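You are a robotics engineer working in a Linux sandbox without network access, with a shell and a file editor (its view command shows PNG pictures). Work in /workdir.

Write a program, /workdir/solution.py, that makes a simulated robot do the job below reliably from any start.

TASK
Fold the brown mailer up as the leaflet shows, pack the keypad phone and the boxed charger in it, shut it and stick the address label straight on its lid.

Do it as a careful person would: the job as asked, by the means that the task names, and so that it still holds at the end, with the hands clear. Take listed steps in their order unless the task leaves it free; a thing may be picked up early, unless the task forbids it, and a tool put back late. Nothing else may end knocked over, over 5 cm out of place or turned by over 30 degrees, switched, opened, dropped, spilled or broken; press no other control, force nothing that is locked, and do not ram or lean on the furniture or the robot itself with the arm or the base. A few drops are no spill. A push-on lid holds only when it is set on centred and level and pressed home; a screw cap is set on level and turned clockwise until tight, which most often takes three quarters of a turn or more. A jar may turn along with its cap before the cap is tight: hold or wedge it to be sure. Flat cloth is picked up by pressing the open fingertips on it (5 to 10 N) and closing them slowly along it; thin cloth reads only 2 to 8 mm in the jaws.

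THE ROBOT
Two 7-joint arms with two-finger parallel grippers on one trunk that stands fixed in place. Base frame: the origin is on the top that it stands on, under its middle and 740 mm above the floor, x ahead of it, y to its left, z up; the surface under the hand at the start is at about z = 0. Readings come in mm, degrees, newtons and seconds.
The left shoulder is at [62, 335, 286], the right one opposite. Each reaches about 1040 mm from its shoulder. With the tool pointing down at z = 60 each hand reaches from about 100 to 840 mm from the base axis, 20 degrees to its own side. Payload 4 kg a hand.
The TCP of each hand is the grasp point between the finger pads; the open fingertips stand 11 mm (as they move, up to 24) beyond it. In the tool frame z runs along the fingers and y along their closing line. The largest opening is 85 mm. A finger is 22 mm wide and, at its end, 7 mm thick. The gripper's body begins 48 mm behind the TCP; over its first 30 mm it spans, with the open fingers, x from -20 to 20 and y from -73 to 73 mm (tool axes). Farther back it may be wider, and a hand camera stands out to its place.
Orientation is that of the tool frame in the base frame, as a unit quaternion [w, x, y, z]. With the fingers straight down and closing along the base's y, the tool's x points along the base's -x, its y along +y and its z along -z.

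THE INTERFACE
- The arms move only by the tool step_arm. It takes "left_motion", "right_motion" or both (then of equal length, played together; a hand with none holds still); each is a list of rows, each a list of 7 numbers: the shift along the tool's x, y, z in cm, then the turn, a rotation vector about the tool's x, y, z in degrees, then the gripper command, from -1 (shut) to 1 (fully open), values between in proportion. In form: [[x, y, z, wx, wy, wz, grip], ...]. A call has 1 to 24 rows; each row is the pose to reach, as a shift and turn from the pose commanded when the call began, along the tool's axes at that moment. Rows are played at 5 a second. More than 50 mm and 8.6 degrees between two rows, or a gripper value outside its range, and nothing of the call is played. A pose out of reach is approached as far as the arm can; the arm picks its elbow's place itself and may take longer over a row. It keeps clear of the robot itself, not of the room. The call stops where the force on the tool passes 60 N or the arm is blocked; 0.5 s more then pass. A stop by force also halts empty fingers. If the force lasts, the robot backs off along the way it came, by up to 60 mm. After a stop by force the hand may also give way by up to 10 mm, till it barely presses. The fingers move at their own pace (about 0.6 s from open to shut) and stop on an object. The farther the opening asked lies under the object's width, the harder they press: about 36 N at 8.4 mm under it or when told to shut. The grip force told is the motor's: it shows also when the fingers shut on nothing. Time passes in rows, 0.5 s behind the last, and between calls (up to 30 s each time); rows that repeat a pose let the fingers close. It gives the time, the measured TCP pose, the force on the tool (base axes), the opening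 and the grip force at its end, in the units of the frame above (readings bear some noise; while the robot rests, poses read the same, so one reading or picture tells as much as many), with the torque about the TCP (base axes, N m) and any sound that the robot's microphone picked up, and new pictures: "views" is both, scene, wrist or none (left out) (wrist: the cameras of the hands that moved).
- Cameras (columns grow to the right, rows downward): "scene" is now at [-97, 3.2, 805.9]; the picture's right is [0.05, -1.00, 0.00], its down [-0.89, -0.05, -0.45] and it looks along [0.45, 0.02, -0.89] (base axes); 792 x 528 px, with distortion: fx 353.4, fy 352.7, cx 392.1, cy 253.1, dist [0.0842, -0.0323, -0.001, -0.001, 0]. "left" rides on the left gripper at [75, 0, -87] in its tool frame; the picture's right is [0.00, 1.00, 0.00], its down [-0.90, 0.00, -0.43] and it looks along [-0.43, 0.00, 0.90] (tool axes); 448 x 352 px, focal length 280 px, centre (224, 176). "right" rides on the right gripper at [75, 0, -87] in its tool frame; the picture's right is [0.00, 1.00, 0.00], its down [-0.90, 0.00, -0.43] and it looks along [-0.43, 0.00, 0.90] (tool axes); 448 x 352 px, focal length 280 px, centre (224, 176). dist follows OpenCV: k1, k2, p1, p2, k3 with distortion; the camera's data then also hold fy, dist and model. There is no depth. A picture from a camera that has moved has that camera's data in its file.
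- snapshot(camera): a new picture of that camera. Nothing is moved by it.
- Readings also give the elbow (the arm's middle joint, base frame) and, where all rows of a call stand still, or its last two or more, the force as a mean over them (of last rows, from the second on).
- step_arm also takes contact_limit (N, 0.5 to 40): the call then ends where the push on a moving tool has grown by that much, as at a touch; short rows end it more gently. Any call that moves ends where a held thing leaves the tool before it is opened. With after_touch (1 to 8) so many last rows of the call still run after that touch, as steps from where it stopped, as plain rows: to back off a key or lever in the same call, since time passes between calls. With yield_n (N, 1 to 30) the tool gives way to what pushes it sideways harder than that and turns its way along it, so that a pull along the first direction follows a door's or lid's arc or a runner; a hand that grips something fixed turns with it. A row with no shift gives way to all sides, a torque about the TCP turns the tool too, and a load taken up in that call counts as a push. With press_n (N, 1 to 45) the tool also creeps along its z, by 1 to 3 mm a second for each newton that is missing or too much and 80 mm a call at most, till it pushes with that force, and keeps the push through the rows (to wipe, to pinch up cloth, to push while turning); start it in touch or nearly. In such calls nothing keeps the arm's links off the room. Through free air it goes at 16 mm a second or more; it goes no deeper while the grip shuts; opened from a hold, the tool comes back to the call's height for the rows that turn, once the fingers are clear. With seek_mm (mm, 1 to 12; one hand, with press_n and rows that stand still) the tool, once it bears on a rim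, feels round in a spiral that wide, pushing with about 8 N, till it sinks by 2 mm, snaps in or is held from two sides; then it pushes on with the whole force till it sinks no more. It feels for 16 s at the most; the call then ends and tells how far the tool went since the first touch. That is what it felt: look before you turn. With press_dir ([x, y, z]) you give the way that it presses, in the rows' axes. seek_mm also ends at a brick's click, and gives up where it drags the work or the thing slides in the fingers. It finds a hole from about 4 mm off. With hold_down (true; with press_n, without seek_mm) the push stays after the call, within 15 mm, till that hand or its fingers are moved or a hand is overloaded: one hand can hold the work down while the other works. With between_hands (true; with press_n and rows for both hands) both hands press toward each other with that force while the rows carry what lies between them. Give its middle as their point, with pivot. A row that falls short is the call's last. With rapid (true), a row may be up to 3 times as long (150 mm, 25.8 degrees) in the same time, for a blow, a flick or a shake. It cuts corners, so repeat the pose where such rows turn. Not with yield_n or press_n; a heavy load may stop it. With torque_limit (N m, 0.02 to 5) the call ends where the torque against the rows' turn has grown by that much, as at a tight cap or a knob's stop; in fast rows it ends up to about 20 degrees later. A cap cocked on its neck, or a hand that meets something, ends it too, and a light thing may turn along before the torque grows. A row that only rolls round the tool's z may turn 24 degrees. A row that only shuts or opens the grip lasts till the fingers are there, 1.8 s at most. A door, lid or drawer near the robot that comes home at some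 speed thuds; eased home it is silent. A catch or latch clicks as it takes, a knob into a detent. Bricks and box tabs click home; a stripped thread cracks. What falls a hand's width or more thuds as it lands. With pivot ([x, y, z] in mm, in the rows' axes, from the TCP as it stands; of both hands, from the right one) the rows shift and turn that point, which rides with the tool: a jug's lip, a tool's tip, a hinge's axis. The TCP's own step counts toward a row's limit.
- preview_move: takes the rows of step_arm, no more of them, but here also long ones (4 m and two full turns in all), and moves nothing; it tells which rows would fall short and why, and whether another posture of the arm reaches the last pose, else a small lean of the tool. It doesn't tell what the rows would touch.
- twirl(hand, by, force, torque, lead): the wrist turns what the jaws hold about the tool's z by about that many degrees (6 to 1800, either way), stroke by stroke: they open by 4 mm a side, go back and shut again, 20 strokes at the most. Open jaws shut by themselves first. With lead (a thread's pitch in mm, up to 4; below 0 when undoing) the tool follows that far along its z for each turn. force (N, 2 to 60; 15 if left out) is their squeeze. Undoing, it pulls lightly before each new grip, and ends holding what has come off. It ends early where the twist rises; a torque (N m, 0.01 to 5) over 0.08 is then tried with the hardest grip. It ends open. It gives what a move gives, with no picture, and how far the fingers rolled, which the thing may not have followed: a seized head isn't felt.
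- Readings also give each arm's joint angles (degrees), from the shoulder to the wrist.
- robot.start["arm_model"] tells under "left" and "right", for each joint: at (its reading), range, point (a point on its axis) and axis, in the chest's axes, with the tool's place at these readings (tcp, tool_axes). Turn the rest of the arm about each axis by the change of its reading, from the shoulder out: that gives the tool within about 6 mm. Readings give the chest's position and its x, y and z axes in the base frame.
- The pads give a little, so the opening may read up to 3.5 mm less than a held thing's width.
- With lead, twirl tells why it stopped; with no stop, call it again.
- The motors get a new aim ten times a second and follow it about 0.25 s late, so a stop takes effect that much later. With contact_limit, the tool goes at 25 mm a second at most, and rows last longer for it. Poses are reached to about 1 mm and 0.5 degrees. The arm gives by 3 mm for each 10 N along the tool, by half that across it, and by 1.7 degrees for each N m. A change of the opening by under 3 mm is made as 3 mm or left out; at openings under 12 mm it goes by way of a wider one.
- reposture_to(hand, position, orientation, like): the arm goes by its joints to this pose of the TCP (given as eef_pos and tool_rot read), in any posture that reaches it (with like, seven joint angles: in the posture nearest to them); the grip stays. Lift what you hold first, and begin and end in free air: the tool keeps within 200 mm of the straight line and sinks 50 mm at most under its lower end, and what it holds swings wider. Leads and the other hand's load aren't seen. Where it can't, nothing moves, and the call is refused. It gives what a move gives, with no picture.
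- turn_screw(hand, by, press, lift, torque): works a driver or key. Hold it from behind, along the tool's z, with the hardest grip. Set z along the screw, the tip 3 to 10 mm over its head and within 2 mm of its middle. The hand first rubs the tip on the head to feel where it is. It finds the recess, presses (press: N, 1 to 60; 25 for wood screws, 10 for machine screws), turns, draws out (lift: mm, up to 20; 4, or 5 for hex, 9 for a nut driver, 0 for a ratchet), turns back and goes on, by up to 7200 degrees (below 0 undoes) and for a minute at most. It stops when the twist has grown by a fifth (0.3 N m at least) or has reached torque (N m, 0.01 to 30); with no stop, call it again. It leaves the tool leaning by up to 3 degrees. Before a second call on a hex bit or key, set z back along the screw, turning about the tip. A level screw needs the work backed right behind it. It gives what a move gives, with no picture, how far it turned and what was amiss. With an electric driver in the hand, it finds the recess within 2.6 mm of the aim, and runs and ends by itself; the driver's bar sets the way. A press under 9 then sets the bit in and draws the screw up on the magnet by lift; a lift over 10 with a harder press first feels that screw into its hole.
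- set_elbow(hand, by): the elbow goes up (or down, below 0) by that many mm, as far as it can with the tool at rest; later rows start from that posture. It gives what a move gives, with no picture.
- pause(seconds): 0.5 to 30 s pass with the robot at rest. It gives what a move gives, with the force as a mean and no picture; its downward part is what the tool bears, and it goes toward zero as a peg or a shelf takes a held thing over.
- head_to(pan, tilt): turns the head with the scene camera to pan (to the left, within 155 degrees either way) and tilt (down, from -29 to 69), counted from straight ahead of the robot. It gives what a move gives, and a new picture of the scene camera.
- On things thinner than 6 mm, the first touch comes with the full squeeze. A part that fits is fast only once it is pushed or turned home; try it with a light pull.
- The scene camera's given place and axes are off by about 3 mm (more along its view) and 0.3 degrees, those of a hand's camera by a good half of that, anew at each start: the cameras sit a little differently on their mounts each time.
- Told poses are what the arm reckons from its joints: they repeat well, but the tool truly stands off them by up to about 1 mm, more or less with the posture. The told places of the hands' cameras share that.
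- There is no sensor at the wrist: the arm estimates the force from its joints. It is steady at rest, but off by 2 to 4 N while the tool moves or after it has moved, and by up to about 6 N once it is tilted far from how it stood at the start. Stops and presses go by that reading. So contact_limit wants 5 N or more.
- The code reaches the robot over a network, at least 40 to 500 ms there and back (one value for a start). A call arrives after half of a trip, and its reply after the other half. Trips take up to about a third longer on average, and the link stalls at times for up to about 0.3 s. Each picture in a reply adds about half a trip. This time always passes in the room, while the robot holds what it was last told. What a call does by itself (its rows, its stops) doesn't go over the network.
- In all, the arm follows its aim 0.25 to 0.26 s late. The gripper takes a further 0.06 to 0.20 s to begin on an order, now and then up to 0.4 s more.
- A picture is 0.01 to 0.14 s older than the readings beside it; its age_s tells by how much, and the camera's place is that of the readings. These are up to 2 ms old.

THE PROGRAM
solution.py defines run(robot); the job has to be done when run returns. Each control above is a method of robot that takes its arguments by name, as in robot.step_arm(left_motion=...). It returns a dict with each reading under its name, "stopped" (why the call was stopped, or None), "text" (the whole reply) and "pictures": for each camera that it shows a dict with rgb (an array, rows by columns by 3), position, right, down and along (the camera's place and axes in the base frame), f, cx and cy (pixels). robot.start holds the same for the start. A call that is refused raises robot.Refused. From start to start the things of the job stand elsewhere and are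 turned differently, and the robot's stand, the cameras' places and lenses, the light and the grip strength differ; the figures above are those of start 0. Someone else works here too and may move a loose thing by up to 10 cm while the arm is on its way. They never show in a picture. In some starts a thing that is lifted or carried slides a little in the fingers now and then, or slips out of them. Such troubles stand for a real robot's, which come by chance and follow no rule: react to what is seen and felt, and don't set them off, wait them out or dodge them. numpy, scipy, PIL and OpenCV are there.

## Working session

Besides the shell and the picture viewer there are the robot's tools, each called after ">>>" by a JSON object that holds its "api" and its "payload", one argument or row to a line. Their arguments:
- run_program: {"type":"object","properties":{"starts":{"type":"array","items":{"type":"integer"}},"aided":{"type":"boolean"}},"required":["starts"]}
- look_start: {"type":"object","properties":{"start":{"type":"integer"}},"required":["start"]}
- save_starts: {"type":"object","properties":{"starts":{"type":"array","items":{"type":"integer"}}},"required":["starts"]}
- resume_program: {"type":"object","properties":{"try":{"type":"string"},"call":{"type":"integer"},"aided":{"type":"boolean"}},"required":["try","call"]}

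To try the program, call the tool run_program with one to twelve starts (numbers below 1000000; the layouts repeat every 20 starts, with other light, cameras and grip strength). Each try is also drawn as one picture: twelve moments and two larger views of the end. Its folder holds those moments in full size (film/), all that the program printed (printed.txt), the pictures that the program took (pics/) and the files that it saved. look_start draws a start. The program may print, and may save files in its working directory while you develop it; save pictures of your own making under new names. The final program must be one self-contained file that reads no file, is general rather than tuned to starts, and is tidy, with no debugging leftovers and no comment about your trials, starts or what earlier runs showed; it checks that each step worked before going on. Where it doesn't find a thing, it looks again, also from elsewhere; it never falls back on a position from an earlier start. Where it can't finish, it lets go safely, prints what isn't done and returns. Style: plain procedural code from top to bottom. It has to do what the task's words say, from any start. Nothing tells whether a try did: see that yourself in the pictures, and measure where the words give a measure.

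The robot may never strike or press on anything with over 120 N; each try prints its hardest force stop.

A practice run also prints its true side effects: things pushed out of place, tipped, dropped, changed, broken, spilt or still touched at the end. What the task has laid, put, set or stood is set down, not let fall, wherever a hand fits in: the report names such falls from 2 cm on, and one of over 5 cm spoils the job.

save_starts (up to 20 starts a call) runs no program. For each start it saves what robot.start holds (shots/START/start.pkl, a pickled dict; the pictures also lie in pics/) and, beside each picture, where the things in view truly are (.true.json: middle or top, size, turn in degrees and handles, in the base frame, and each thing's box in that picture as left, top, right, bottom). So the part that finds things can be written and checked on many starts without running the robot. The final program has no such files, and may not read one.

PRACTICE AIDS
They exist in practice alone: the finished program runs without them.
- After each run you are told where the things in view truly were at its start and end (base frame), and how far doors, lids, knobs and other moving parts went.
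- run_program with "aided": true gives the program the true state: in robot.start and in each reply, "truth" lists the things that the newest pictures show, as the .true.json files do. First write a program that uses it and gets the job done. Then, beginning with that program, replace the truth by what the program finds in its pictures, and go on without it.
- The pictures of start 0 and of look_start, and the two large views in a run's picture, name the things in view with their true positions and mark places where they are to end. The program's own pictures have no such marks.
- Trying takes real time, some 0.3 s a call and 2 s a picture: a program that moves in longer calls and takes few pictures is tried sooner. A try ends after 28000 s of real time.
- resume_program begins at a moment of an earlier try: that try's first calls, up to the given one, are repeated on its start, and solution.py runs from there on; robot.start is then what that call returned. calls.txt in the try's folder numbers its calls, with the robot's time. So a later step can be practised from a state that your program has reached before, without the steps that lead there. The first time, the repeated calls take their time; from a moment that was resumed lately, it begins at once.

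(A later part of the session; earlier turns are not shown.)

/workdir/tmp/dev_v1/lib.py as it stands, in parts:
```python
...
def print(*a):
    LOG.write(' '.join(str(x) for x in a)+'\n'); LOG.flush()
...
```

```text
truly, at the end (base frame, mm): address label middle [352.0, 27.0, 64.0], turned -99.0 degrees; brown mailer right wall top middle [366.0, 111.0, 65.0], turned to 89.2 degrees (shut 90.0, open 0.0); label feeder middle [470.0, -237.0, 38.0], turned -90.0 degrees; brown mailer left wall top middle [338.0, -78.0, 65.0], turned to 85.2 degrees (shut 90.0, open 0.0); brown mailer right outer wall middle [366.0, 114.0, 33.0], turned to 89.6 degrees (shut 90.0, open 0.0); brown mailer right inner wall middle [365.0, 107.0, 34.0], turned to 90.1 degrees (shut 90.0, open 0.0); brown mailer left outer wall middle [337.0, -81.0, 33.0], turned to 89.6 degrees (shut 90.0, open 0.0); brown mailer left lid wing middle [338.0, -67.0, 39.0], turned to 95.5 degrees (shut 90.0, open 0.0); brown mailer left inner wall middle [338.0, -74.0, 34.0], turned to 94.1 degrees (shut 90.0, open 0.0); brown mailer lid middle [351.0, 17.0, 62.0], turned to 91.2 degrees (shut 90.0, open 0.0); brown mailer back wall middle [299.0, 24.0, 33.0], turned to 91.2 degrees (shut 90.0, open 0.0); brown mailer front wall middle [405.0, 9.0, 33.0], turned to 89.2 degrees (shut 90.0, open 0.0); leaflet middle [641.0, 465.0, 133.0], turned -90.0 degrees
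truly, parts that move: brown mailer back wall turns from 90 (shut) to 0 (open) degrees: -0 at the start, -0.1 to 152.2 on the way, 91.2 at the end; brown mailer left back ear turns from 90 (shut) to 0 (open) degrees: 0 at the start, -44.1 to 159.1 on the way, 89.5 at the end; brown mailer left outer wall turns from 90 (shut) to 0 (open) degrees: -0 at the start, -0 to 90.4 on the way, 89.6 at the end; brown mailer lid turns from 90 (shut) to 0 (open) degrees: -0 at the start, -53.1 to 91.5 on the way, 91.2 at the end; brown mailer left lid wing turns from 90 (shut) to 0 (open) degrees: 0 at the start, 0 to 164.2 on the way, 95.5 at the end; brown mailer left wall top turns from 90 (shut) to 0 (open) degrees: 0 at the start, 0 to 92.5 on the way, 85.2 at the end; brown mailer front wall turns from 90 (shut) to 0 (open) degrees: 0 at the start, 0 to 138.5 on the way, 89.2 at the end; brown mailer left inner wall turns from 90 (shut) to 0 (open) degrees: 0 at the start, 0 to 110.3 on the way, 94.1 at the end
Done.

start 1042: the program ran to its end; ended at 1110 s after 602 calls; force stops 0; side effects: none; picture: runs/075_start1042/film.png
truly, at the start (base frame, mm): brown mailer middle [334.0, 13.0, 2.0], turned -115.0 degrees; keypad phone middle [135.0, 207.0, 8.0], turned -126.0 degrees; brown mailer inside top [337.0, 11.0, 3.0], turned -115.0 degrees; boxed charger middle [273.0, 341.0, 12.0], turned 20.0 degrees; address label middle [438.0, -312.0, 75.0], turned -63.0 degrees; leaflet middle [613.0, 396.0, 133.0], turned -93.0 degrees; brown mailer left inner wall middle [416.0, 194.0, 2.0], turned to 0.0 degrees (shut 90.0, open 0.0); brown mailer left wall top middle [402.0, 163.0, 2.0], turned to 0.0 degrees (shut 90.0, open 0.0); brown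 mailer left outer wall middle [388.0, 131.0, 2.0], turned to -0.0 degrees (shut 90.0, open 0.0); brown mailer left front ear middle [306.0, 156.0, 2.0], turned to -0.0 degrees (shut 90.0, open 0.0); brown mailer left back ear middle [459.0, 86.0, 2.0], turned to 0.0 degrees (shut 90.0, open 0.0); brown mailer right back ear middle [361.0, -130.0, 2.0], turned to 0.0 degrees (shut 90.0, open 0.0); brown mailer back wall middle [411.0, -22.0, 2.0], turned to -0.0 degrees (shut 90.0, open 0.0); brown mailer right outer wall middle [280.0, -105.0, 2.0], turned to -0.0 degrees (shut 90.0, open 0.0); brown mailer right lid wing middle [442.0, -158.0, 2.0], turned to 0.0 degrees (shut 90.0, open 0.0); brown mailer lid middle [488.0, -57.0, 2.0], turned to -0.0 degrees (shut 90.0, open 0.0)
truly, at the end (base frame, mm): address label middle [394.0, 7.0, 64.0], turned 90.0 degrees; brown mailer left wall top middle [397.0, -98.0, 65.0], turned to 89.5 degrees (shut 90.0, open 0.0); brown mailer right wall top middle [394.0, 92.0, 65.0], turned to 90.3 degrees (shut 90.0, open 0.0); label feeder middle [471.0, -295.0, 38.0], turned -63.0 degrees; brown mailer left outer wall middle [397.0, -102.0, 33.0], turned to 89.6 degrees (shut 90.0, open 0.0); brown mailer left lid wing middle [395.0, -88.0, 39.0], turned to 94.9 degrees (shut 90.0, open 0.0); brown mailer left inner wall middle [397.0, -95.0, 34.0], turned to 89.8 degrees (shut 90.0, open 0.0); brown mailer right outer wall middle [394.0, 95.0, 33.0], turned to 89.6 degrees (shut 90.0, open 0.0); brown mailer right inner wall middle [394.0, 88.0, 34.0], turned to 89.1 degrees (shut 90.0, open 0.0); brown mailer lid middle [395.0, -3.0, 62.0], turned to 91.0 degrees (shut 90.0, open 0.0); brown mailer back wall middle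 [342.0, -4.0, 33.0], turned to 91.2 degrees (shut 90.0, open 0.0); brown mailer tuck flap middle [447.0, -2.0, 32.0], turned to 88.6 degrees (shut 90.0, open 0.0); brown mailer front wall middle [450.0, -2.0, 33.0], turned to 89.2 degrees (shut 90.0, open 0.0); leaflet middle [613.0, 396.0, 133.0], turned -93.0 degrees
truly, parts that move: brown mailer left inner wall turns from 90 (shut) to 0 (open) degrees: 0 at the start, 0 to 109.7 on the way, 89.8 at the end; brown mailer left wall top turns from 90 (shut) to 0 (open) degrees: 0 at the start, 0 to 93 on the way, 89.5 at the end; brown mailer left outer wall turns from 90 (shut) to 0 (open) degrees: -0 at the start, -0.3 to 90.4 on the way, 89.6 at the end; brown mailer left front ear turns from 90 (shut) to 0 (open) degrees: -0 at the start, -7.2 to 159.5 on the way, 89.5 at the end; brown mailer left back ear turns from 90 (shut) to 0 (open) degrees: 0 at the start, -45.6 to 160.1 on the way, 89.5 at the end; brown mailer right back ear turns from 90 (shut) to 0 (open) degrees: 0 at the start, -45.6 to 166.8 on the way, 89.5 at the end; brown mailer back wall turns from 90 (shut) to 0 (open) degrees: -0 at the start, -0 to 152.6 on the way, 91.2 at the end; brown mailer right outer wall turns from 90 (shut) to 0 (open) degrees: -0 at the start, -0 to 90.4 on the way, 89.6 at the end
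Trying again: the fingers did not close on the phone
Done.

start 1043: the program ran to its end; ended at 1140 s after 540 calls; force stops 0; side effects: none; picture: runs/075_start1043/film.png
truly, at the start (base frame, mm): brown mailer middle [355.0, -53.0, 2.0], turned -69.0 degrees; keypad phone middle [299.0, 298.0, 8.0], turned -37.0 degrees; brown mailer inside top [359.0, -52.0, 3.0], turned -69.0 degrees; boxed charger middle [102.0, 131.0, 12.0], turned -97.0 degrees; address label middle [252.0, -378.0, 75.0], turned -67.0 degrees; brown mailer left lid wing middle [474.0, 111.0, 2.0], turned to 0.0 degrees (shut 90.0, open 0.0); brown mailer left back ear middle [391.0, 88.0, 2.0], turned to 0.0 degrees (shut 90.0, open 0.0); brown mailer left wall top middle [296.0, 101.0, 2.0], turned to 0.0 degrees (shut 90.0, open 0.0); brown mailer left inner wall middle [283.0, 132.0, 2.0], turned to 0.0 degrees (shut 90.0, open 0.0); brown mailer left outer wall middle [308.0, 68.0, 2.0], turned to -0.0 degrees (shut 90.0, open 0.0); leaflet middle [597.0, 358.0, 133.0], turned -89.0 degrees; brown mailer right inner wall middle [427.0, -239.0, 2.0], turned to 0.0 degrees (shut 90.0, open 0.0); brown mailer lid middle [513.0, 8.0, 2.0], turned to -0.0 degrees (shut 90.0, open 0.0); brown mailer right wall top middle [415.0, -207.0, 2.0], turned to 0.0 degrees (shut 90.0, open 0.0); brown mailer back wall middle [435.0, -22.0, 2.0], turned to -0.0 degrees (shut 90.0, open 0.0); brown mailer right outer wall middle [402.0, -174.0, 2.0], turned to -0.0 degrees (shut 90.0, open 0.0)
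truly, at the end (base frame, mm): brown mailer middle [381.0, -77.0, 2.0], turned 90.0 degrees; address label middle [379.0, -70.0, 65.0], turned 90.0 degrees; brown mailer left wall top middle [381.0, -172.0, 64.0], turned to 91.7 degrees (shut 90.0, open 0.0); brown mailer left lid wing middle [381.0, -162.0, 40.0], turned to 95.4 degrees (shut 90.0, open 0.0); brown mailer left outer wall middle [382.0, -176.0, 33.0], turned to 89.6 degrees (shut 90.0, open 0.0); brown mailer left inner wall middle [381.0, -169.0, 33.0], turned to 87.6 degrees (shut 90.0, open 0.0); brown mailer lid middle [381.0, -77.0, 63.0], turned to 90.0 degrees (shut 90.0, open 0.0); label feeder middle [288.0, -357.0, 38.0], turned -62.0 degrees; brown mailer back wall middle [327.0, -78.0, 33.0], turned to 91.2 degrees (shut 90.0, open 0.0); brown mailer tuck flap middle [432.0, -77.0, 34.0], turned to 89.6 degrees (shut 90.0, open 0.0); brown mailer front wall middle [435.0, -77.0, 33.0], turned to 89.1 degrees (shut 90.0, open 0.0); brown mailer right wall top middle [380.0, 18.0, 65.0], turned to 88.1 degrees (shut 90.0, open 0.0); brown mailer right outer wall middle [380.0, 21.0, 33.0], turned to 89.6 degrees (shut 90.0, open 0.0); brown mailer right inner wall middle [380.0, 14.0, 34.0], turned to 91.3 degrees (shut 90.0, open 0.0); leaflet middle [597.0, 358.0, 133.0], turned -89.0 degrees
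truly, parts that move: brown mailer left lid wing turns from 90 (shut) to 0 (open) degrees: 0 at the start, 0 to 165.3 on the way, 95.4 at the end; brown mailer left back ear turns from 90 (shut) to 0 (open) degrees: 0 at the start, -46.8 to 160.6 on the way, 89.5 at the end; brown mailer left wall top turns from 90 (shut) to 0 (open) degrees: 0 at the start, 0 to 94.7 on the way, 91.7 at the end; brown mailer left inner wall turns from 90 (shut) to 0 (open) degrees: 0 at the start, 0 to 109.9 on the way, 87.6 at the end; brown mailer left outer wall turns from 90 (shut) to 0 (open) degrees: -0 at the start, -0 to 90.5 on the way, 89.6 at the end; brown mailer right inner wall turns from 90 (shut) to 0 (open) degrees: 0 at the start, 0 to 109.5 on the way, 91.3 at the end; brown mailer lid turns from 90 (shut) to 0 (open) degrees: -0 at the start, -51.5 to 91.4 on the way, 90 at the end; brown mailer right wall top turns from 90 (shut) to 0 (open) degrees: 0 at the start, -0.8 to 92.6 on the way, 88.1 at the end
Done.

start 1044: the program ran to its end; ended at 1026 s after 560 calls; force stops 0; side effects: none; picture: runs/075_start1044/film.png
truly, at the start (base frame, mm): brown mailer middle [258.0, 10.0, 2.0], turned -80.0 degrees; keypad phone middle [281.0, 338.0, 8.0], turned 35.0 degrees; brown mailer inside top [262.0, 11.0, 3.0], turned -80.0 degrees; boxed charger middle [425.0, 373.0, 12.0], turned 54.0 degrees; address label middle [351.0, -319.0, 75.0], turned -78.0 degrees; brown mailer right lid wing middle [443.0, -71.0, 2.0], turned to 0.0 degrees (shut 90.0, open 0.0); brown mailer lid middle [425.0, 38.0, 2.0], turned to -0.0 degrees (shut 90.0, open 0.0); brown mailer tuck flap middle [504.0, 51.0, 2.0], turned to -0.0 degrees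 (shut 90.0, open 0.0); brown mailer right back ear middle [360.0, -93.0, 2.0], turned to 0.0 degrees (shut 90.0, open 0.0); brown mailer back wall middle [342.0, 24.0, 2.0], turned to -0.0 degrees (shut 90.0, open 0.0); leaflet middle [641.0, 415.0, 133.0], turned -90.0 degrees; brown mailer left lid wing middle [407.0, 147.0, 2.0], turned to 0.0 degrees (shut 90.0, open 0.0); brown mailer right outer wall middle [279.0, -118.0, 2.0], turned to -0.0 degrees (shut 90.0, open 0.0); brown mailer right wall top middle [285.0, -153.0, 2.0], turned to 0.0 degrees (shut 90.0, open 0.0); brown mailer left back ear middle [321.0, 141.0, 2.0], turned to 0.0 degrees (shut 90.0, open 0.0); brown mailer right inner wall middle [291.0, -186.0, 2.0], turned to 0.0 degrees (shut 90.0, open 0.0)
truly, at the end (base frame, mm): address label middle [428.0, 7.0, 64.0], turned -88.0 degrees; label feeder middle [387.0, -311.0, 38.0], turned -78.0 degrees; brown mailer right wall top middle [425.0, 95.0, 65.0], turned to 88.9 degrees (shut 90.0, open 0.0); brown mailer left wall top middle [431.0, -96.0, 65.0], turned to 87.3 degrees (shut 90.0, open 0.0); brown mailer right outer wall middle [425.0, 98.0, 33.0], turned to 89.6 degrees (shut 90.0, open 0.0); brown mailer left outer wall middle [431.0, -99.0, 33.0], turned to 89.6 degrees (shut 90.0, open 0.0); brown mailer left lid wing middle [430.0, -85.0, 39.0], turned to 95.0 degrees (shut 90.0, open 0.0); brown mailer right lid wing middle [424.0, 82.0, 40.0], turned to 99.7 degrees (shut 90.0, open 0.0); brown mailer right inner wall middle [425.0, 91.0, 34.0], turned to 90.4 degrees (shut 90.0, open 0.0); brown mailer left inner wall middle [431.0, -92.0, 34.0], turned to 92.1 degrees (shut 90.0, open 0.0); brown mailer lid middle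 [428.0, -1.0, 62.0], turned to 91.0 degrees (shut 90.0, open 0.0); brown mailer back wall middle [375.0, -2.0, 33.0], turned to 91.2 degrees (shut 90.0, open 0.0); brown mailer tuck flap middle [479.0, 1.0, 32.0], turned to 88.6 degrees (shut 90.0, open 0.0); brown mailer front wall middle [482.0, 1.0, 33.0], turned to 89.2 degrees (shut 90.0, open 0.0); leaflet middle [641.0, 415.0, 133.0], turned -90.0 degrees
truly, parts that move: brown mailer right lid wing turns from 90 (shut) to 0 (open) degrees: 0 at the start, 0 to 171 on the way, 99.7 at the end; brown mailer lid turns from 90 (shut) to 0 (open) degrees: -0 at the start, -52.6 to 91.5 on the way, 91 at the end; brown mailer tuck flap turns from 90 (shut) to 0 (open) degrees: -0 at the start, -0 to 140.6 on the way, 88.6 at the end; brown mailer right back ear turns from 90 (shut) to 0 (open) degrees: 0 at the start, -47.5 to 163.6 on the way, 89.5 at the end; brown mailer back wall turns from 90 (shut) to 0 (open) degrees: -0 at the start, -0.1 to 153.1 on the way, 91.2 at the end; brown mailer left lid wing turns from 90 (shut) to 0 (open) degrees: 0 at the start, 0 to 165.1 on the way, 95 at the end; brown mailer right outer wall turns from 90 (shut) to 0 (open) degrees: -0 at the start, -0.1 to 90.5 on the way, 89.6 at the end; brown mailer right wall top turns from 90 (shut) to 0 (open) degrees: 0 at the start, -0.8 to 93.7 on the way, 88.9 at the end
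Trying again: the fingers did not close on the phone
Done.

start 1045: the program ran to its end; ended at 988 s after 542 calls; force stops 0; side effects: none; picture: runs/075_start1045/film.png
truly, at the start (base frame, mm): brown mailer middle [344.0, 218.0, 2.0], turned -84.0 degrees; keypad phone middle [167.0, 581.0, 8.0], turned 146.0 degrees; brown mailer inside top [348.0, 219.0, 3.0], turned -84.0 degrees; boxed charger middle [375.0, 647.0, 12.0], turned -42.0 degrees; address label middle [240.0, -131.0, 75.0], turned -54.0 degrees; brown mailer right wall top middle [362.0, 55.0, 2.0], turned to 0.0 degrees (shut 90.0, open 0.0); brown mailer right inner wall middle [365.0, 20.0, 2.0], turned to 0.0 degrees (shut 90.0, open 0.0); brown mailer right outer wall middle [358.0, 89.0, 2.0], turned to -0.0 degrees (shut 90.0, open 0.0); brown mailer right back ear middle [440.0, 109.0, 2.0], turned to 0.0 degrees (shut 90.0, open 0.0); brown mailer right front ear middle [273.0, 91.0, 2.0], turned to -0.0 degrees (shut 90.0, open 0.0); label feeder middle [270.0, -109.0, 38.0], turned -54.0 degrees; brown mailer right lid wing middle [525.0, 127.0, 2.0], turned to 0.0 degrees (shut 90.0, open 0.0); brown mailer back wall middle [429.0, 228.0, 2.0], turned to -0.0 degrees (shut 90.0, open 0.0); brown mailer front wall middle [259.0, 209.0, 2.0], turned to 0.0 degrees (shut 90.0, open 0.0); brown mailer lid middle [513.0, 237.0, 2.0], turned to -0.0 degrees (shut 90.0, open 0.0); brown mailer tuck flap middle [592.0, 245.0, 2.0], turned to -0.0 degrees (shut 90.0, open 0.0)
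truly, at the end (base frame, mm): address label middle [454.0, 50.0, 64.0], turned -90.0 degrees; brown mailer right wall top middle [456.0, 139.0, 65.0], turned to 88.2 degrees (shut 90.0, open 0.0); brown mailer right lid wing middle [455.0, 127.0, 39.0], turned to 98.8 degrees (shut 90.0, open 0.0); brown mailer right outer wall middle [456.0, 143.0, 33.0], turned to 89.6 degrees (shut 90.0, open 0.0); brown mailer right inner wall middle [456.0, 135.0, 34.0], turned to 91.2 degrees (shut 90.0, open 0.0); label feeder middle [270.0, -109.0, 38.0], turned -54.0 degrees; brown mailer left wall top middle [458.0, -51.0, 64.0], turned to 91.2 degrees (shut 90.0, open 0.0); brown mailer lid middle [457.0, 44.0, 62.0], turned to 91.1 degrees (shut 90.0, open 0.0); brown mailer back wall middle [404.0, 44.0, 33.0], turned to 91.2 degrees (shut 90.0, open 0.0); brown mailer left outer wall middle [458.0, -55.0, 33.0], turned to 89.6 degrees (shut 90.0, open 0.0); brown mailer left lid wing middle [457.0, -41.0, 39.0], turned to 95.6 degrees (shut 90.0, open 0.0); brown mailer left inner wall middle [458.0, -47.0, 33.0], turned to 88.2 degrees (shut 90.0, open 0.0); brown mailer tuck flap middle [508.0, 44.0, 32.0], turned to 88.5 degrees (shut 90.0, open 0.0); brown mailer front wall middle [511.0, 44.0, 33.0], turned to 89.2 degrees (shut 90.0, open 0.0); wide plug middle [376.0, -452.0, 4.0], turned -90.0 degrees; white lead middle [283.0, -473.0, 2.0]
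truly, parts that move: brown mailer right wall top turns from 90 (shut) to 0 (open) degrees: 0 at the start, -0.8 to 93.4 on the way, 88.2 at the end; brown mailer right inner wall turns from 90 (shut) to 0 (open) degrees: 0 at the start, 0 to 111.1 on the way, 91.2 at the end; brown mailer right outer wall turns from 90 (shut) to 0 (open) degrees: -0 at the start, -0 to 90.4 on the way, 89.6 at the end; brown mailer right back ear turns from 90 (shut) to 0 (open) degrees: 0 at the start, -40 to 162.8 on the way, 89.5 at the end; brown mailer right front ear turns from 90 (shut) to 0 (open) degrees: -0 at the start, -2.8 to 157.8 on the way, 89.5 at the end; brown mailer right lid wing turns from 90 (shut) to 0 (open) degrees: 0 at the start, -1.5 to 169.9 on the way, 98.8 at the end; brown mailer back wall turns from 90 (shut) to 0 (open) degrees: -0 at the start, -0.1 to 151.2 on the way, 91.2 at the end; brown mailer front wall turns from 90 (shut) to 0 (open) degrees: 0 at the start, 0 to 136 on the way, 89.2 at the end
Done.

start 1046: the program ran to its end; ended at 999 s after 552 calls; force stops 0; side effects: none; picture: runs/075_start1046/film.png
truly, at the start (base frame, mm): brown mailer middle [347.0, -177.0, 2.0], turned -128.0 degrees; keypad phone middle [174.0, 26.0, 8.0], turned 175.0 degrees; brown mailer inside top [351.0, -180.0, 3.0], turned -128.0 degrees; boxed charger middle [369.0, 63.0, 12.0], turned -30.0 degrees; address label middle [192.0, -515.0, 75.0], turned -89.0 degrees; label feeder middle [229.0, -515.0, 38.0], turned -89.0 degrees; brown mailer left inner wall middle [471.0, -21.0, 2.0], turned to 0.0 degrees (shut 90.0, open 0.0); brown mailer left wall top middle [450.0, -48.0, 2.0], turned to 0.0 degrees (shut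 90.0, open 0.0); brown mailer left back ear middle [487.0, -137.0, 2.0], turned to 0.0 degrees (shut 90.0, open 0.0); brown mailer left outer wall middle [428.0, -75.0, 2.0], turned to -0.0 degrees (shut 90.0, open 0.0); leaflet middle [624.0, 198.0, 133.0], turned -94.0 degrees; wide plug middle [376.0, -852.0, 4.0], turned -90.0 degrees; loan phone middle [559.0, -888.0, 68.0], turned -90.0 degrees; brown mailer right lid wing middle [412.0, -369.0, 2.0], turned to 0.0 degrees (shut 90.0, open 0.0); brown mailer left lid wing middle [549.0, -196.0, 2.0], turned to 0.0 degrees (shut 90.0, open 0.0); brown mailer left front ear middle [355.0, -32.0, 2.0], turned to -0.0 degrees (shut 90.0, open 0.0)
truly, at the end (base frame, mm): address label middle [399.0, 16.0, 64.0], turned 92.0 degrees; brown mailer right wall top middle [394.0, 101.0, 64.0], turned to 92.1 degrees (shut 90.0, open 0.0); brown mailer left wall top middle [402.0, -89.0, 65.0], turned to 88.9 degrees (shut 90.0, open 0.0); brown mailer right outer wall middle [394.0, 105.0, 33.0], turned to 89.6 degrees (shut 90.0, open 0.0); brown mailer right inner wall middle [394.0, 97.0, 33.0], turned to 87.3 degrees (shut 90.0, open 0.0); brown mailer left outer wall middle [402.0, -92.0, 33.0], turned to 89.6 degrees (shut 90.0, open 0.0); brown mailer left lid wing middle [401.0, -79.0, 40.0], turned to 94.5 degrees (shut 90.0, open 0.0); brown mailer left inner wall middle [402.0, -85.0, 34.0], turned to 90.4 degrees (shut 90.0, open 0.0); brown mailer lid middle [398.0, 6.0, 63.0], turned to 90.8 degrees (shut 90.0, open 0.0); leaflet middle [624.0, 198.0, 133.0], turned -94.0 degrees; brown mailer back wall middle [345.0, 4.0, 33.0], turned to 91.2 degrees (shut 90.0, open 0.0); brown mailer tuck flap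 middle [449.0, 8.0, 33.0], turned to 88.8 degrees (shut 90.0, open 0.0); brown mailer front wall middle [452.0, 8.0, 33.0], turned to 89.2 degrees (shut 90.0, open 0.0); label feeder middle [229.0, -515.0, 38.0], turned -88.0 degrees
truly, parts that move: brown mailer left inner wall turns from 90 (shut) to 0 (open) degrees: 0 at the start, 0 to 109.8 on the way, 90.4 at the end; brown mailer left wall top turns from 90 (shut) to 0 (open) degrees: 0 at the start, 0 to 93.3 on the way, 88.9 at the end; brown mailer left back ear turns from 90 (shut) to 0 (open) degrees: 0 at the start, -41.3 to 157.3 on the way, 89.5 at the end; brown mailer left outer wall turns from 90 (shut) to 0 (open) degrees: -0 at the start, -0 to 90.4 on the way, 89.6 at the end; brown mailer right lid wing turns from 90 (shut) to 0 (open) degrees: 0 at the start, 0 to 168.2 on the way, 97.5 at the end; brown mailer left lid wing turns from 90 (shut) to 0 (open) degrees: 0 at the start, 0 to 162.3 on the way, 94.5 at the end; brown mailer left front ear turns from 90 (shut) to 0 (open) degrees: -0 at the start, -8.5 to 161.7 on the way, 89.5 at the end; brown mailer tuck flap turns from 90 (shut) to 0 (open) degrees: -0 at the start, -0 to 142.4 on the way, 88.8 at the end
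Trying again: the mailer is not where it was
Done.

start 1047: the program ran to its end; ended at 966 s after 550 calls; force stops 0; side effects: none; picture: runs/075_start1047/film.png
truly, at the start (base frame, mm): brown mailer middle [287.0, 155.0, 2.0], turned 9.0 degrees; keypad phone middle [502.0, 317.0, 8.0], turned 97.0 degrees; brown mailer inside top [286.0, 159.0, 3.0], turned 9.0 degrees; boxed charger middle [543.0, 492.0, 12.0], turned 147.0 degrees; address label middle [158.0, -158.0, 75.0], turned -157.0 degrees; brown mailer right front ear middle [417.0, 90.0, 2.0], turned to -0.0 degrees (shut 90.0, open 0.0); brown mailer front wall middle [300.0, 70.0, 2.0], turned to 0.0 degrees (shut 90.0, open 0.0); brown mailer right outer wall middle [415.0, 175.0, 2.0], turned to -0.0 degrees (shut 90.0, open 0.0); brown mailer right wall top middle [450.0, 180.0, 2.0], turned to 0.0 degrees (shut 90.0, open 0.0); brown mailer right inner wall middle [484.0, 185.0, 2.0], turned to 0.0 degrees (shut 90.0, open 0.0); brown mailer left front ear middle [183.0, 53.0, 2.0], turned to -0.0 degrees (shut 90.0, open 0.0); brown mailer right lid wing middle [370.0, 339.0, 2.0], turned to 0.0 degrees (shut 90.0, open 0.0); brown mailer tuck flap middle [248.0, 401.0, 2.0], turned to -0.0 degrees (shut 90.0, open 0.0); brown mailer right back ear middle [391.0, 256.0, 2.0], turned to 0.0 degrees (shut 90.0, open 0.0); brown mailer back wall middle [274.0, 239.0, 2.0], turned to -0.0 degrees (shut 90.0, open 0.0); brown mailer left outer wall middle [159.0, 134.0, 2.0], turned to -0.0 degrees (shut 90.0, open 0.0)
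truly, at the end (base frame, mm): address label middle [398.0, 9.0, 64.0], turned -88.0 degrees; brown mailer right wall top middle [396.0, 95.0, 64.0], turned to 92.6 degrees (shut 90.0, open 0.0); brown mailer left wall top middle [402.0, -95.0, 65.0], turned to 87.8 degrees (shut 90.0, open 0.0); brown mailer right outer wall middle [396.0, 99.0, 33.0], turned to 89.6 degrees (shut 90.0, open 0.0); brown mailer left outer wall middle [402.0, -98.0, 33.0], turned to 89.6 degrees (shut 90.0, open 0.0); brown mailer left lid wing middle [400.0, -85.0, 39.0], turned to 95.0 degrees (shut 90.0, open 0.0); brown mailer right inner wall middle [396.0, 92.0, 33.0], turned to 86.7 degrees (shut 90.0, open 0.0); brown mailer left inner wall middle [401.0, -91.0, 34.0], turned to 91.5 degrees (shut 90.0, open 0.0); label feeder middle [173.0, -192.0, 38.0], turned -157.0 degrees; brown mailer lid middle [399.0, 0.0, 62.0], turned to 91.1 degrees (shut 90.0, open 0.0); brown mailer back wall middle [345.0, -1.0, 33.0], turned to 91.2 degrees (shut 90.0, open 0.0); brown mailer front wall middle [453.0, 2.0, 33.0], turned to 89.2 degrees (shut 90.0, open 0.0)
truly, parts that move: brown mailer right front ear turns from 90 (shut) to 0 (open) degrees: -0 at the start, -4.8 to 160.3 on the way, 89.5 at the end; brown mailer front wall turns from 90 (shut) to 0 (open) degrees: 0 at the start, 0 to 137.2 on the way, 89.2 at the end; brown mailer right outer wall turns from 90 (shut) to 0 (open) degrees: -0 at the start, -0.1 to 90.5 on the way, 89.6 at the end; brown mailer right wall top turns from 90 (shut) to 0 (open) degrees: 0 at the start, -0.8 to 94.8 on the way, 92.6 at the end; brown mailer right inner wall turns from 90 (shut) to 0 (open) degrees: 0 at the start, 0 to 109.8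 on the way, 86.7 at the end; brown mailer left front ear turns from 90 (shut) to 0 (open) degrees: -0 at the start, -4.8 to 160.6 on the way, 89.5 at the end; brown mailer right lid wing turns from 90 (shut) to 0 (open) degrees: 0 at the start, -1 to 168.3 on the way, 97.8 at the end; brown mailer tuck flap turns from 90 (shut) to 0 (open) degrees: -0 at the start, -0 to 141.6 on the way, 88.5 at the end
Done.
```

```bash
cd /workdir && cmp solution.py tmp/final_v2.py && echo same && wc -l solution.py && ls runs | tail -15 && ls runs/075_start1036 runs/075_start1036/film
```

```text
same
1837 solution.py
074_start1020
074_start1022
074_start1023
075_start1036
075_start1037
075_start1038
075_start1039
075_start1040
075_start1041
075_start1042
075_start1043
075_start1044
075_start1045
075_start1046
075_start1047
runs/075_start1036:
calls.txt
film
film.png
pics
printed.txt
solution.py

runs/075_start1036/film:
00_0s.png
01_66s.png
02_146s.png
03_245s.png
04_407s.png
05_497s.png
06_602s.png
07_720s.png
08_887s.png
09_997s.png
10_1124s.png
11_1190s.png
```

```bash
cd /workdir && for d in runs/075_start10*; do echo "== $d"; cat $d/printed.txt; done
```

```text
== runs/075_start1036
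Done.
== runs/075_start1037
Done.
== runs/075_start1038
Done.
== runs/075_start1039
Done.
== runs/075_start1040
Done.
== runs/075_start1041
Done.
== runs/075_start1042
Trying again: the fingers did not close on the phone
Done.
== runs/075_start1043
Done.
== runs/075_start1044
Trying again: the fingers did not close on the phone
Done.
== runs/075_start1045
Done.
== runs/075_start1046
Trying again: the mailer is not where it was
Done.
== runs/075_start1047
Done.
```

```bash
cd /workdir && python3 - <<'E'
from PIL import Image
import glob
fs=[sorted(glob.glob(d+'/film/11_*.png'))[0] for d in sorted(glob.glob('runs/075_start10*'))]
ims=[Image.open(f).convert('RGB') for f in fs]
print(ims[0].size)
w,h=ims[0].size
s=520/w
W,H=int(w*s),int(h*s)
M=Image.new('RGB',(W*3,H*4))
for i,im in enumerate(ims):
    M.paste(im.resize((W,H),Image.LANCZOS),((i%3)*W,(i//3)*H))
M.save('tmp/end075.png')
print(M.size)
E
```

```text
(640, 400)
(1560, 1300)
```

View /workdir/tmp/end075.png

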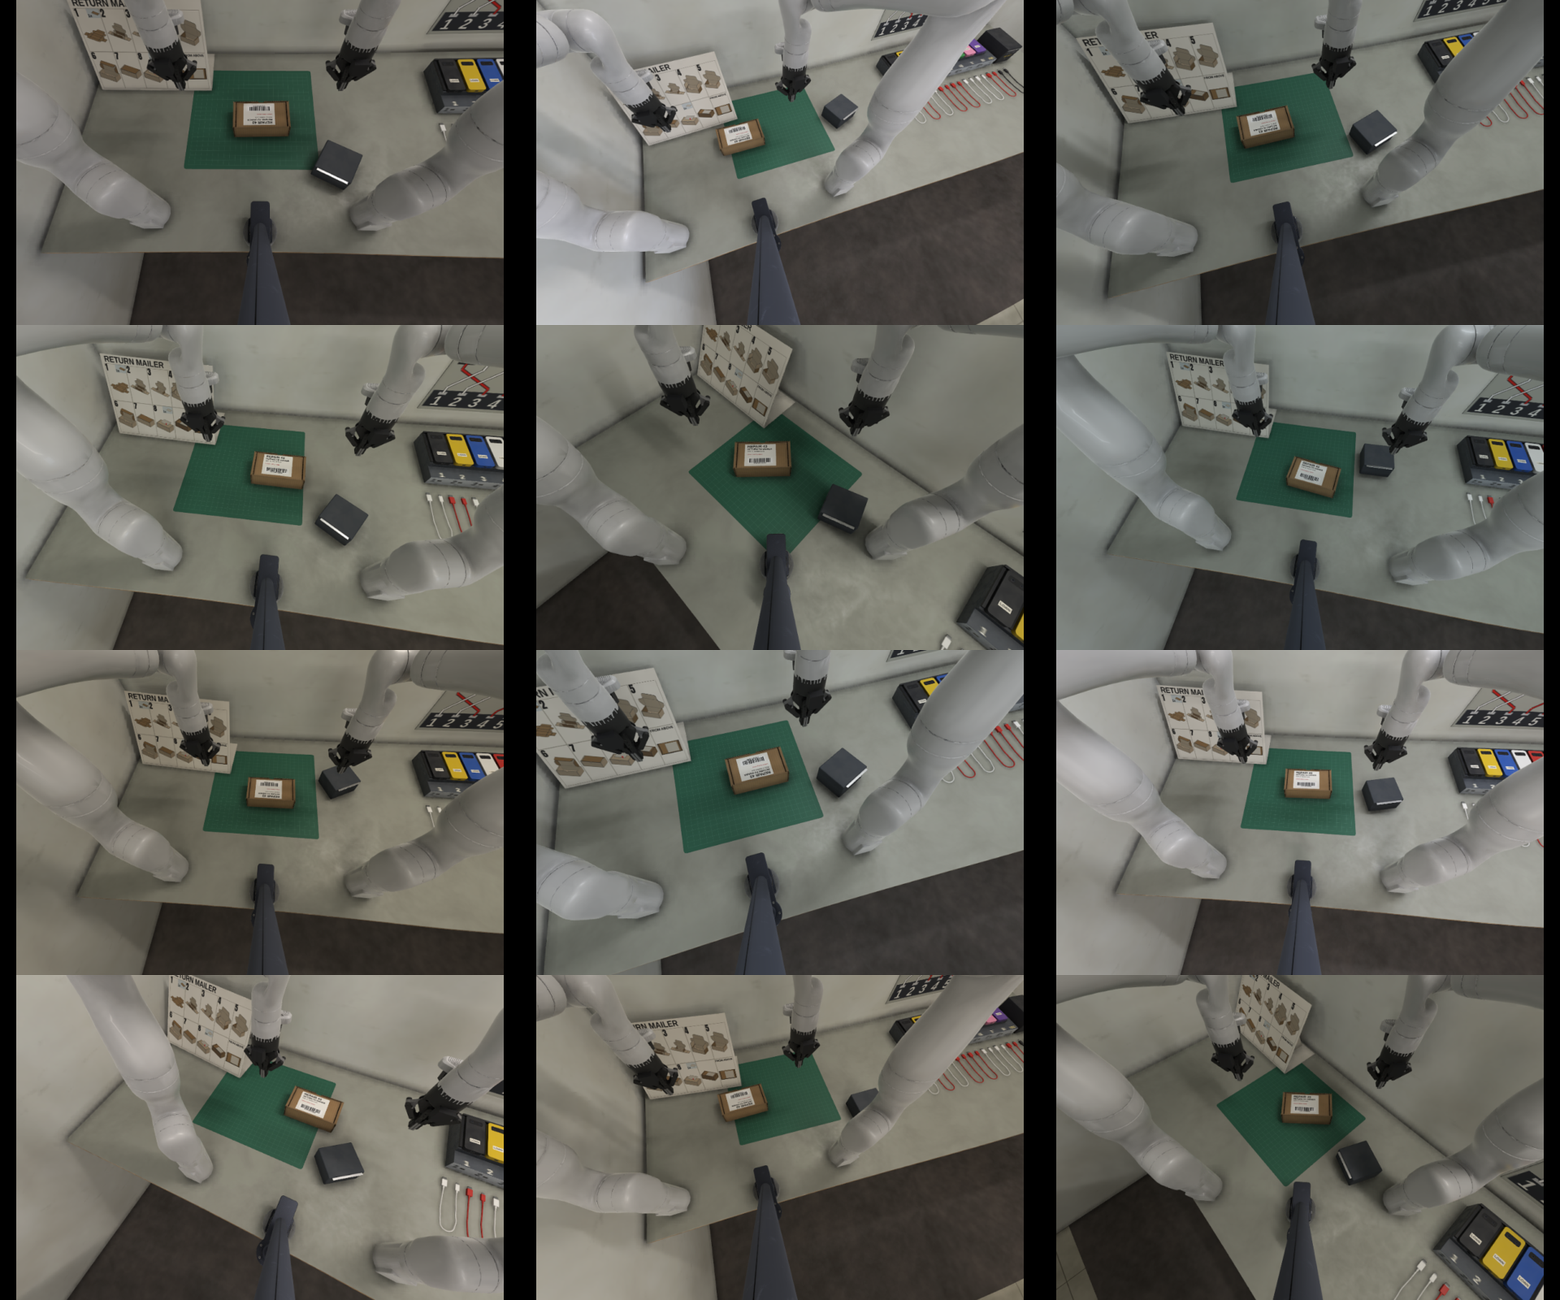

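```bash
cd /workdir && ls runs/075_start1039/pics | tail -8; ls runs/075_start1045/pics | tail -8; python3 - <<'E'
from PIL import Image
im=Image.open('/workdir/runs/075_start1039/film.png'); print(im.size)
E
```

```text
571_left.json
571_left.png
572_scene.json
572_scene.png
583_left.json
583_left.png
584_scene.json
584_scene.png
555_right.json
555_right.png
556_scene.json
556_scene.png
567_right.json
567_right.png
568_scene.json
568_scene.png
(1280, 1000)
```

View /workdir/runs/075_start1045/film.png

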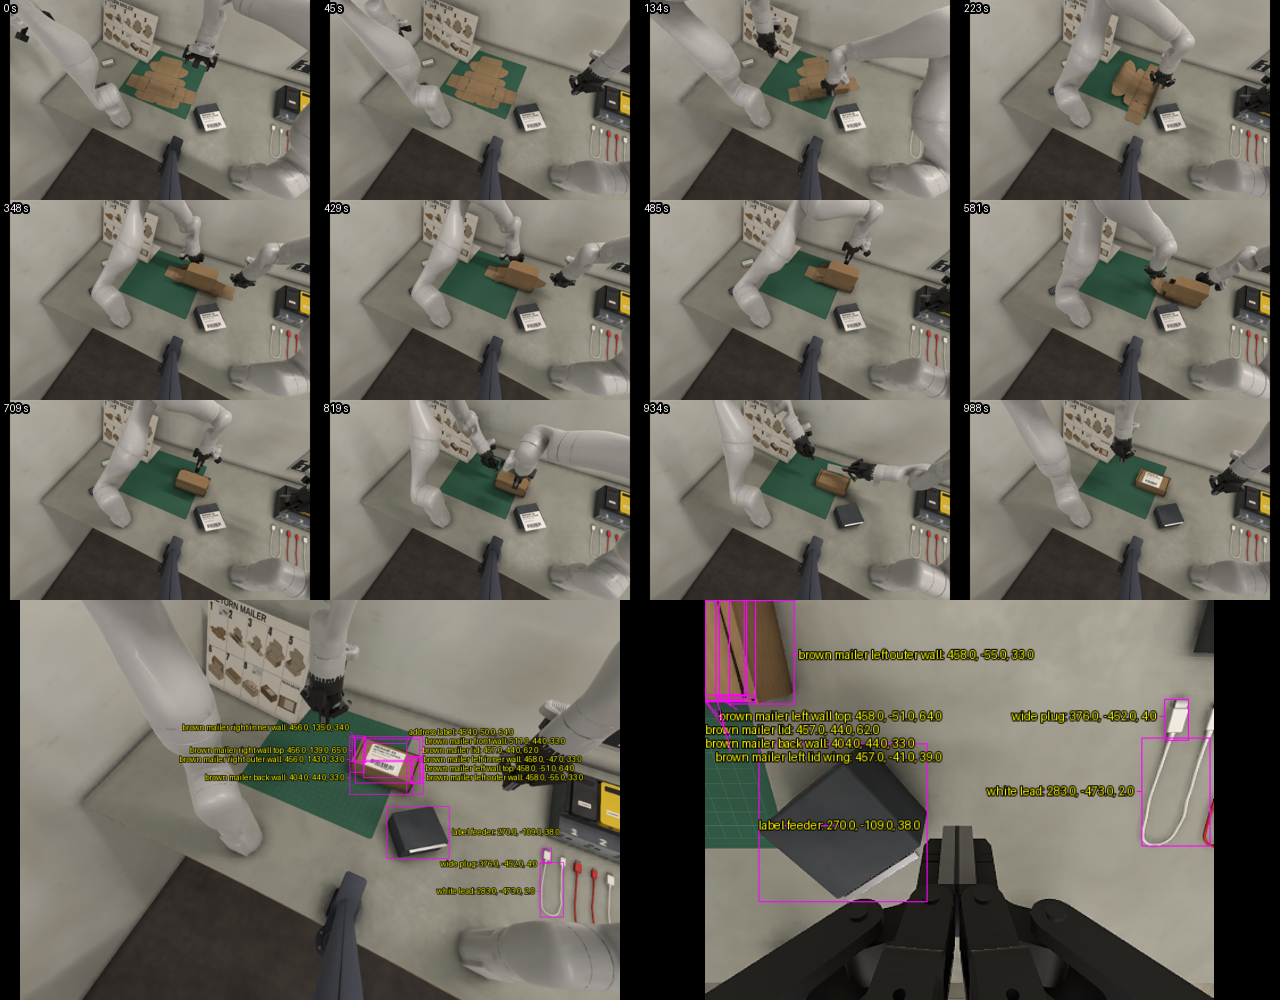

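```bash
cd /workdir && python3 - <<'E'
from PIL import Image
import glob, json, numpy as np
out=Image.new('RGB',(1500,1000))
for k,s in enumerate((1039,1045)):
    d=f'runs/075_start{s}/pics'
    sc=sorted(glob.glob(d+'/*_scene.png'))[-1]
    im=Image.open(sc).convert('RGB')
    a=np.asarray(im).astype(int)
    # brownish pixels
    m=(a[...,0]-a[...,2]>35)&(a[...,0]-a[...,1]>15)&(a[...,0]-a[...,1]<60)
    import cv2
    n,lab,st,c=cv2.connectedComponentsWithStats(cv2.morphologyEx(m.astype('uint8'),cv2.MORPH_CLOSE,np.ones((7,7),'uint8')))
    i=1+np.argmax(st[1:,4]); x,y,w,h=st[i,:4]
    cx,cy=x+w/2,y+h/2
    out.paste(im.crop((int(cx-75),int(cy-50),int(cx+75),int(cy+50))).resize((750,500),Image.LANCZOS),(0,500*k))
    wr=sorted(glob.glob(d+'/*_left.png')+glob.glob(d+'/*_right.png'))[-1]
    w_=Image.open(wr).convert('RGB').resize((636,500),Image.LANCZOS)
    out.paste(w_,(800,500*k))
out.save('tmp/zoom075.png')
E
```

```text
(no output)
```

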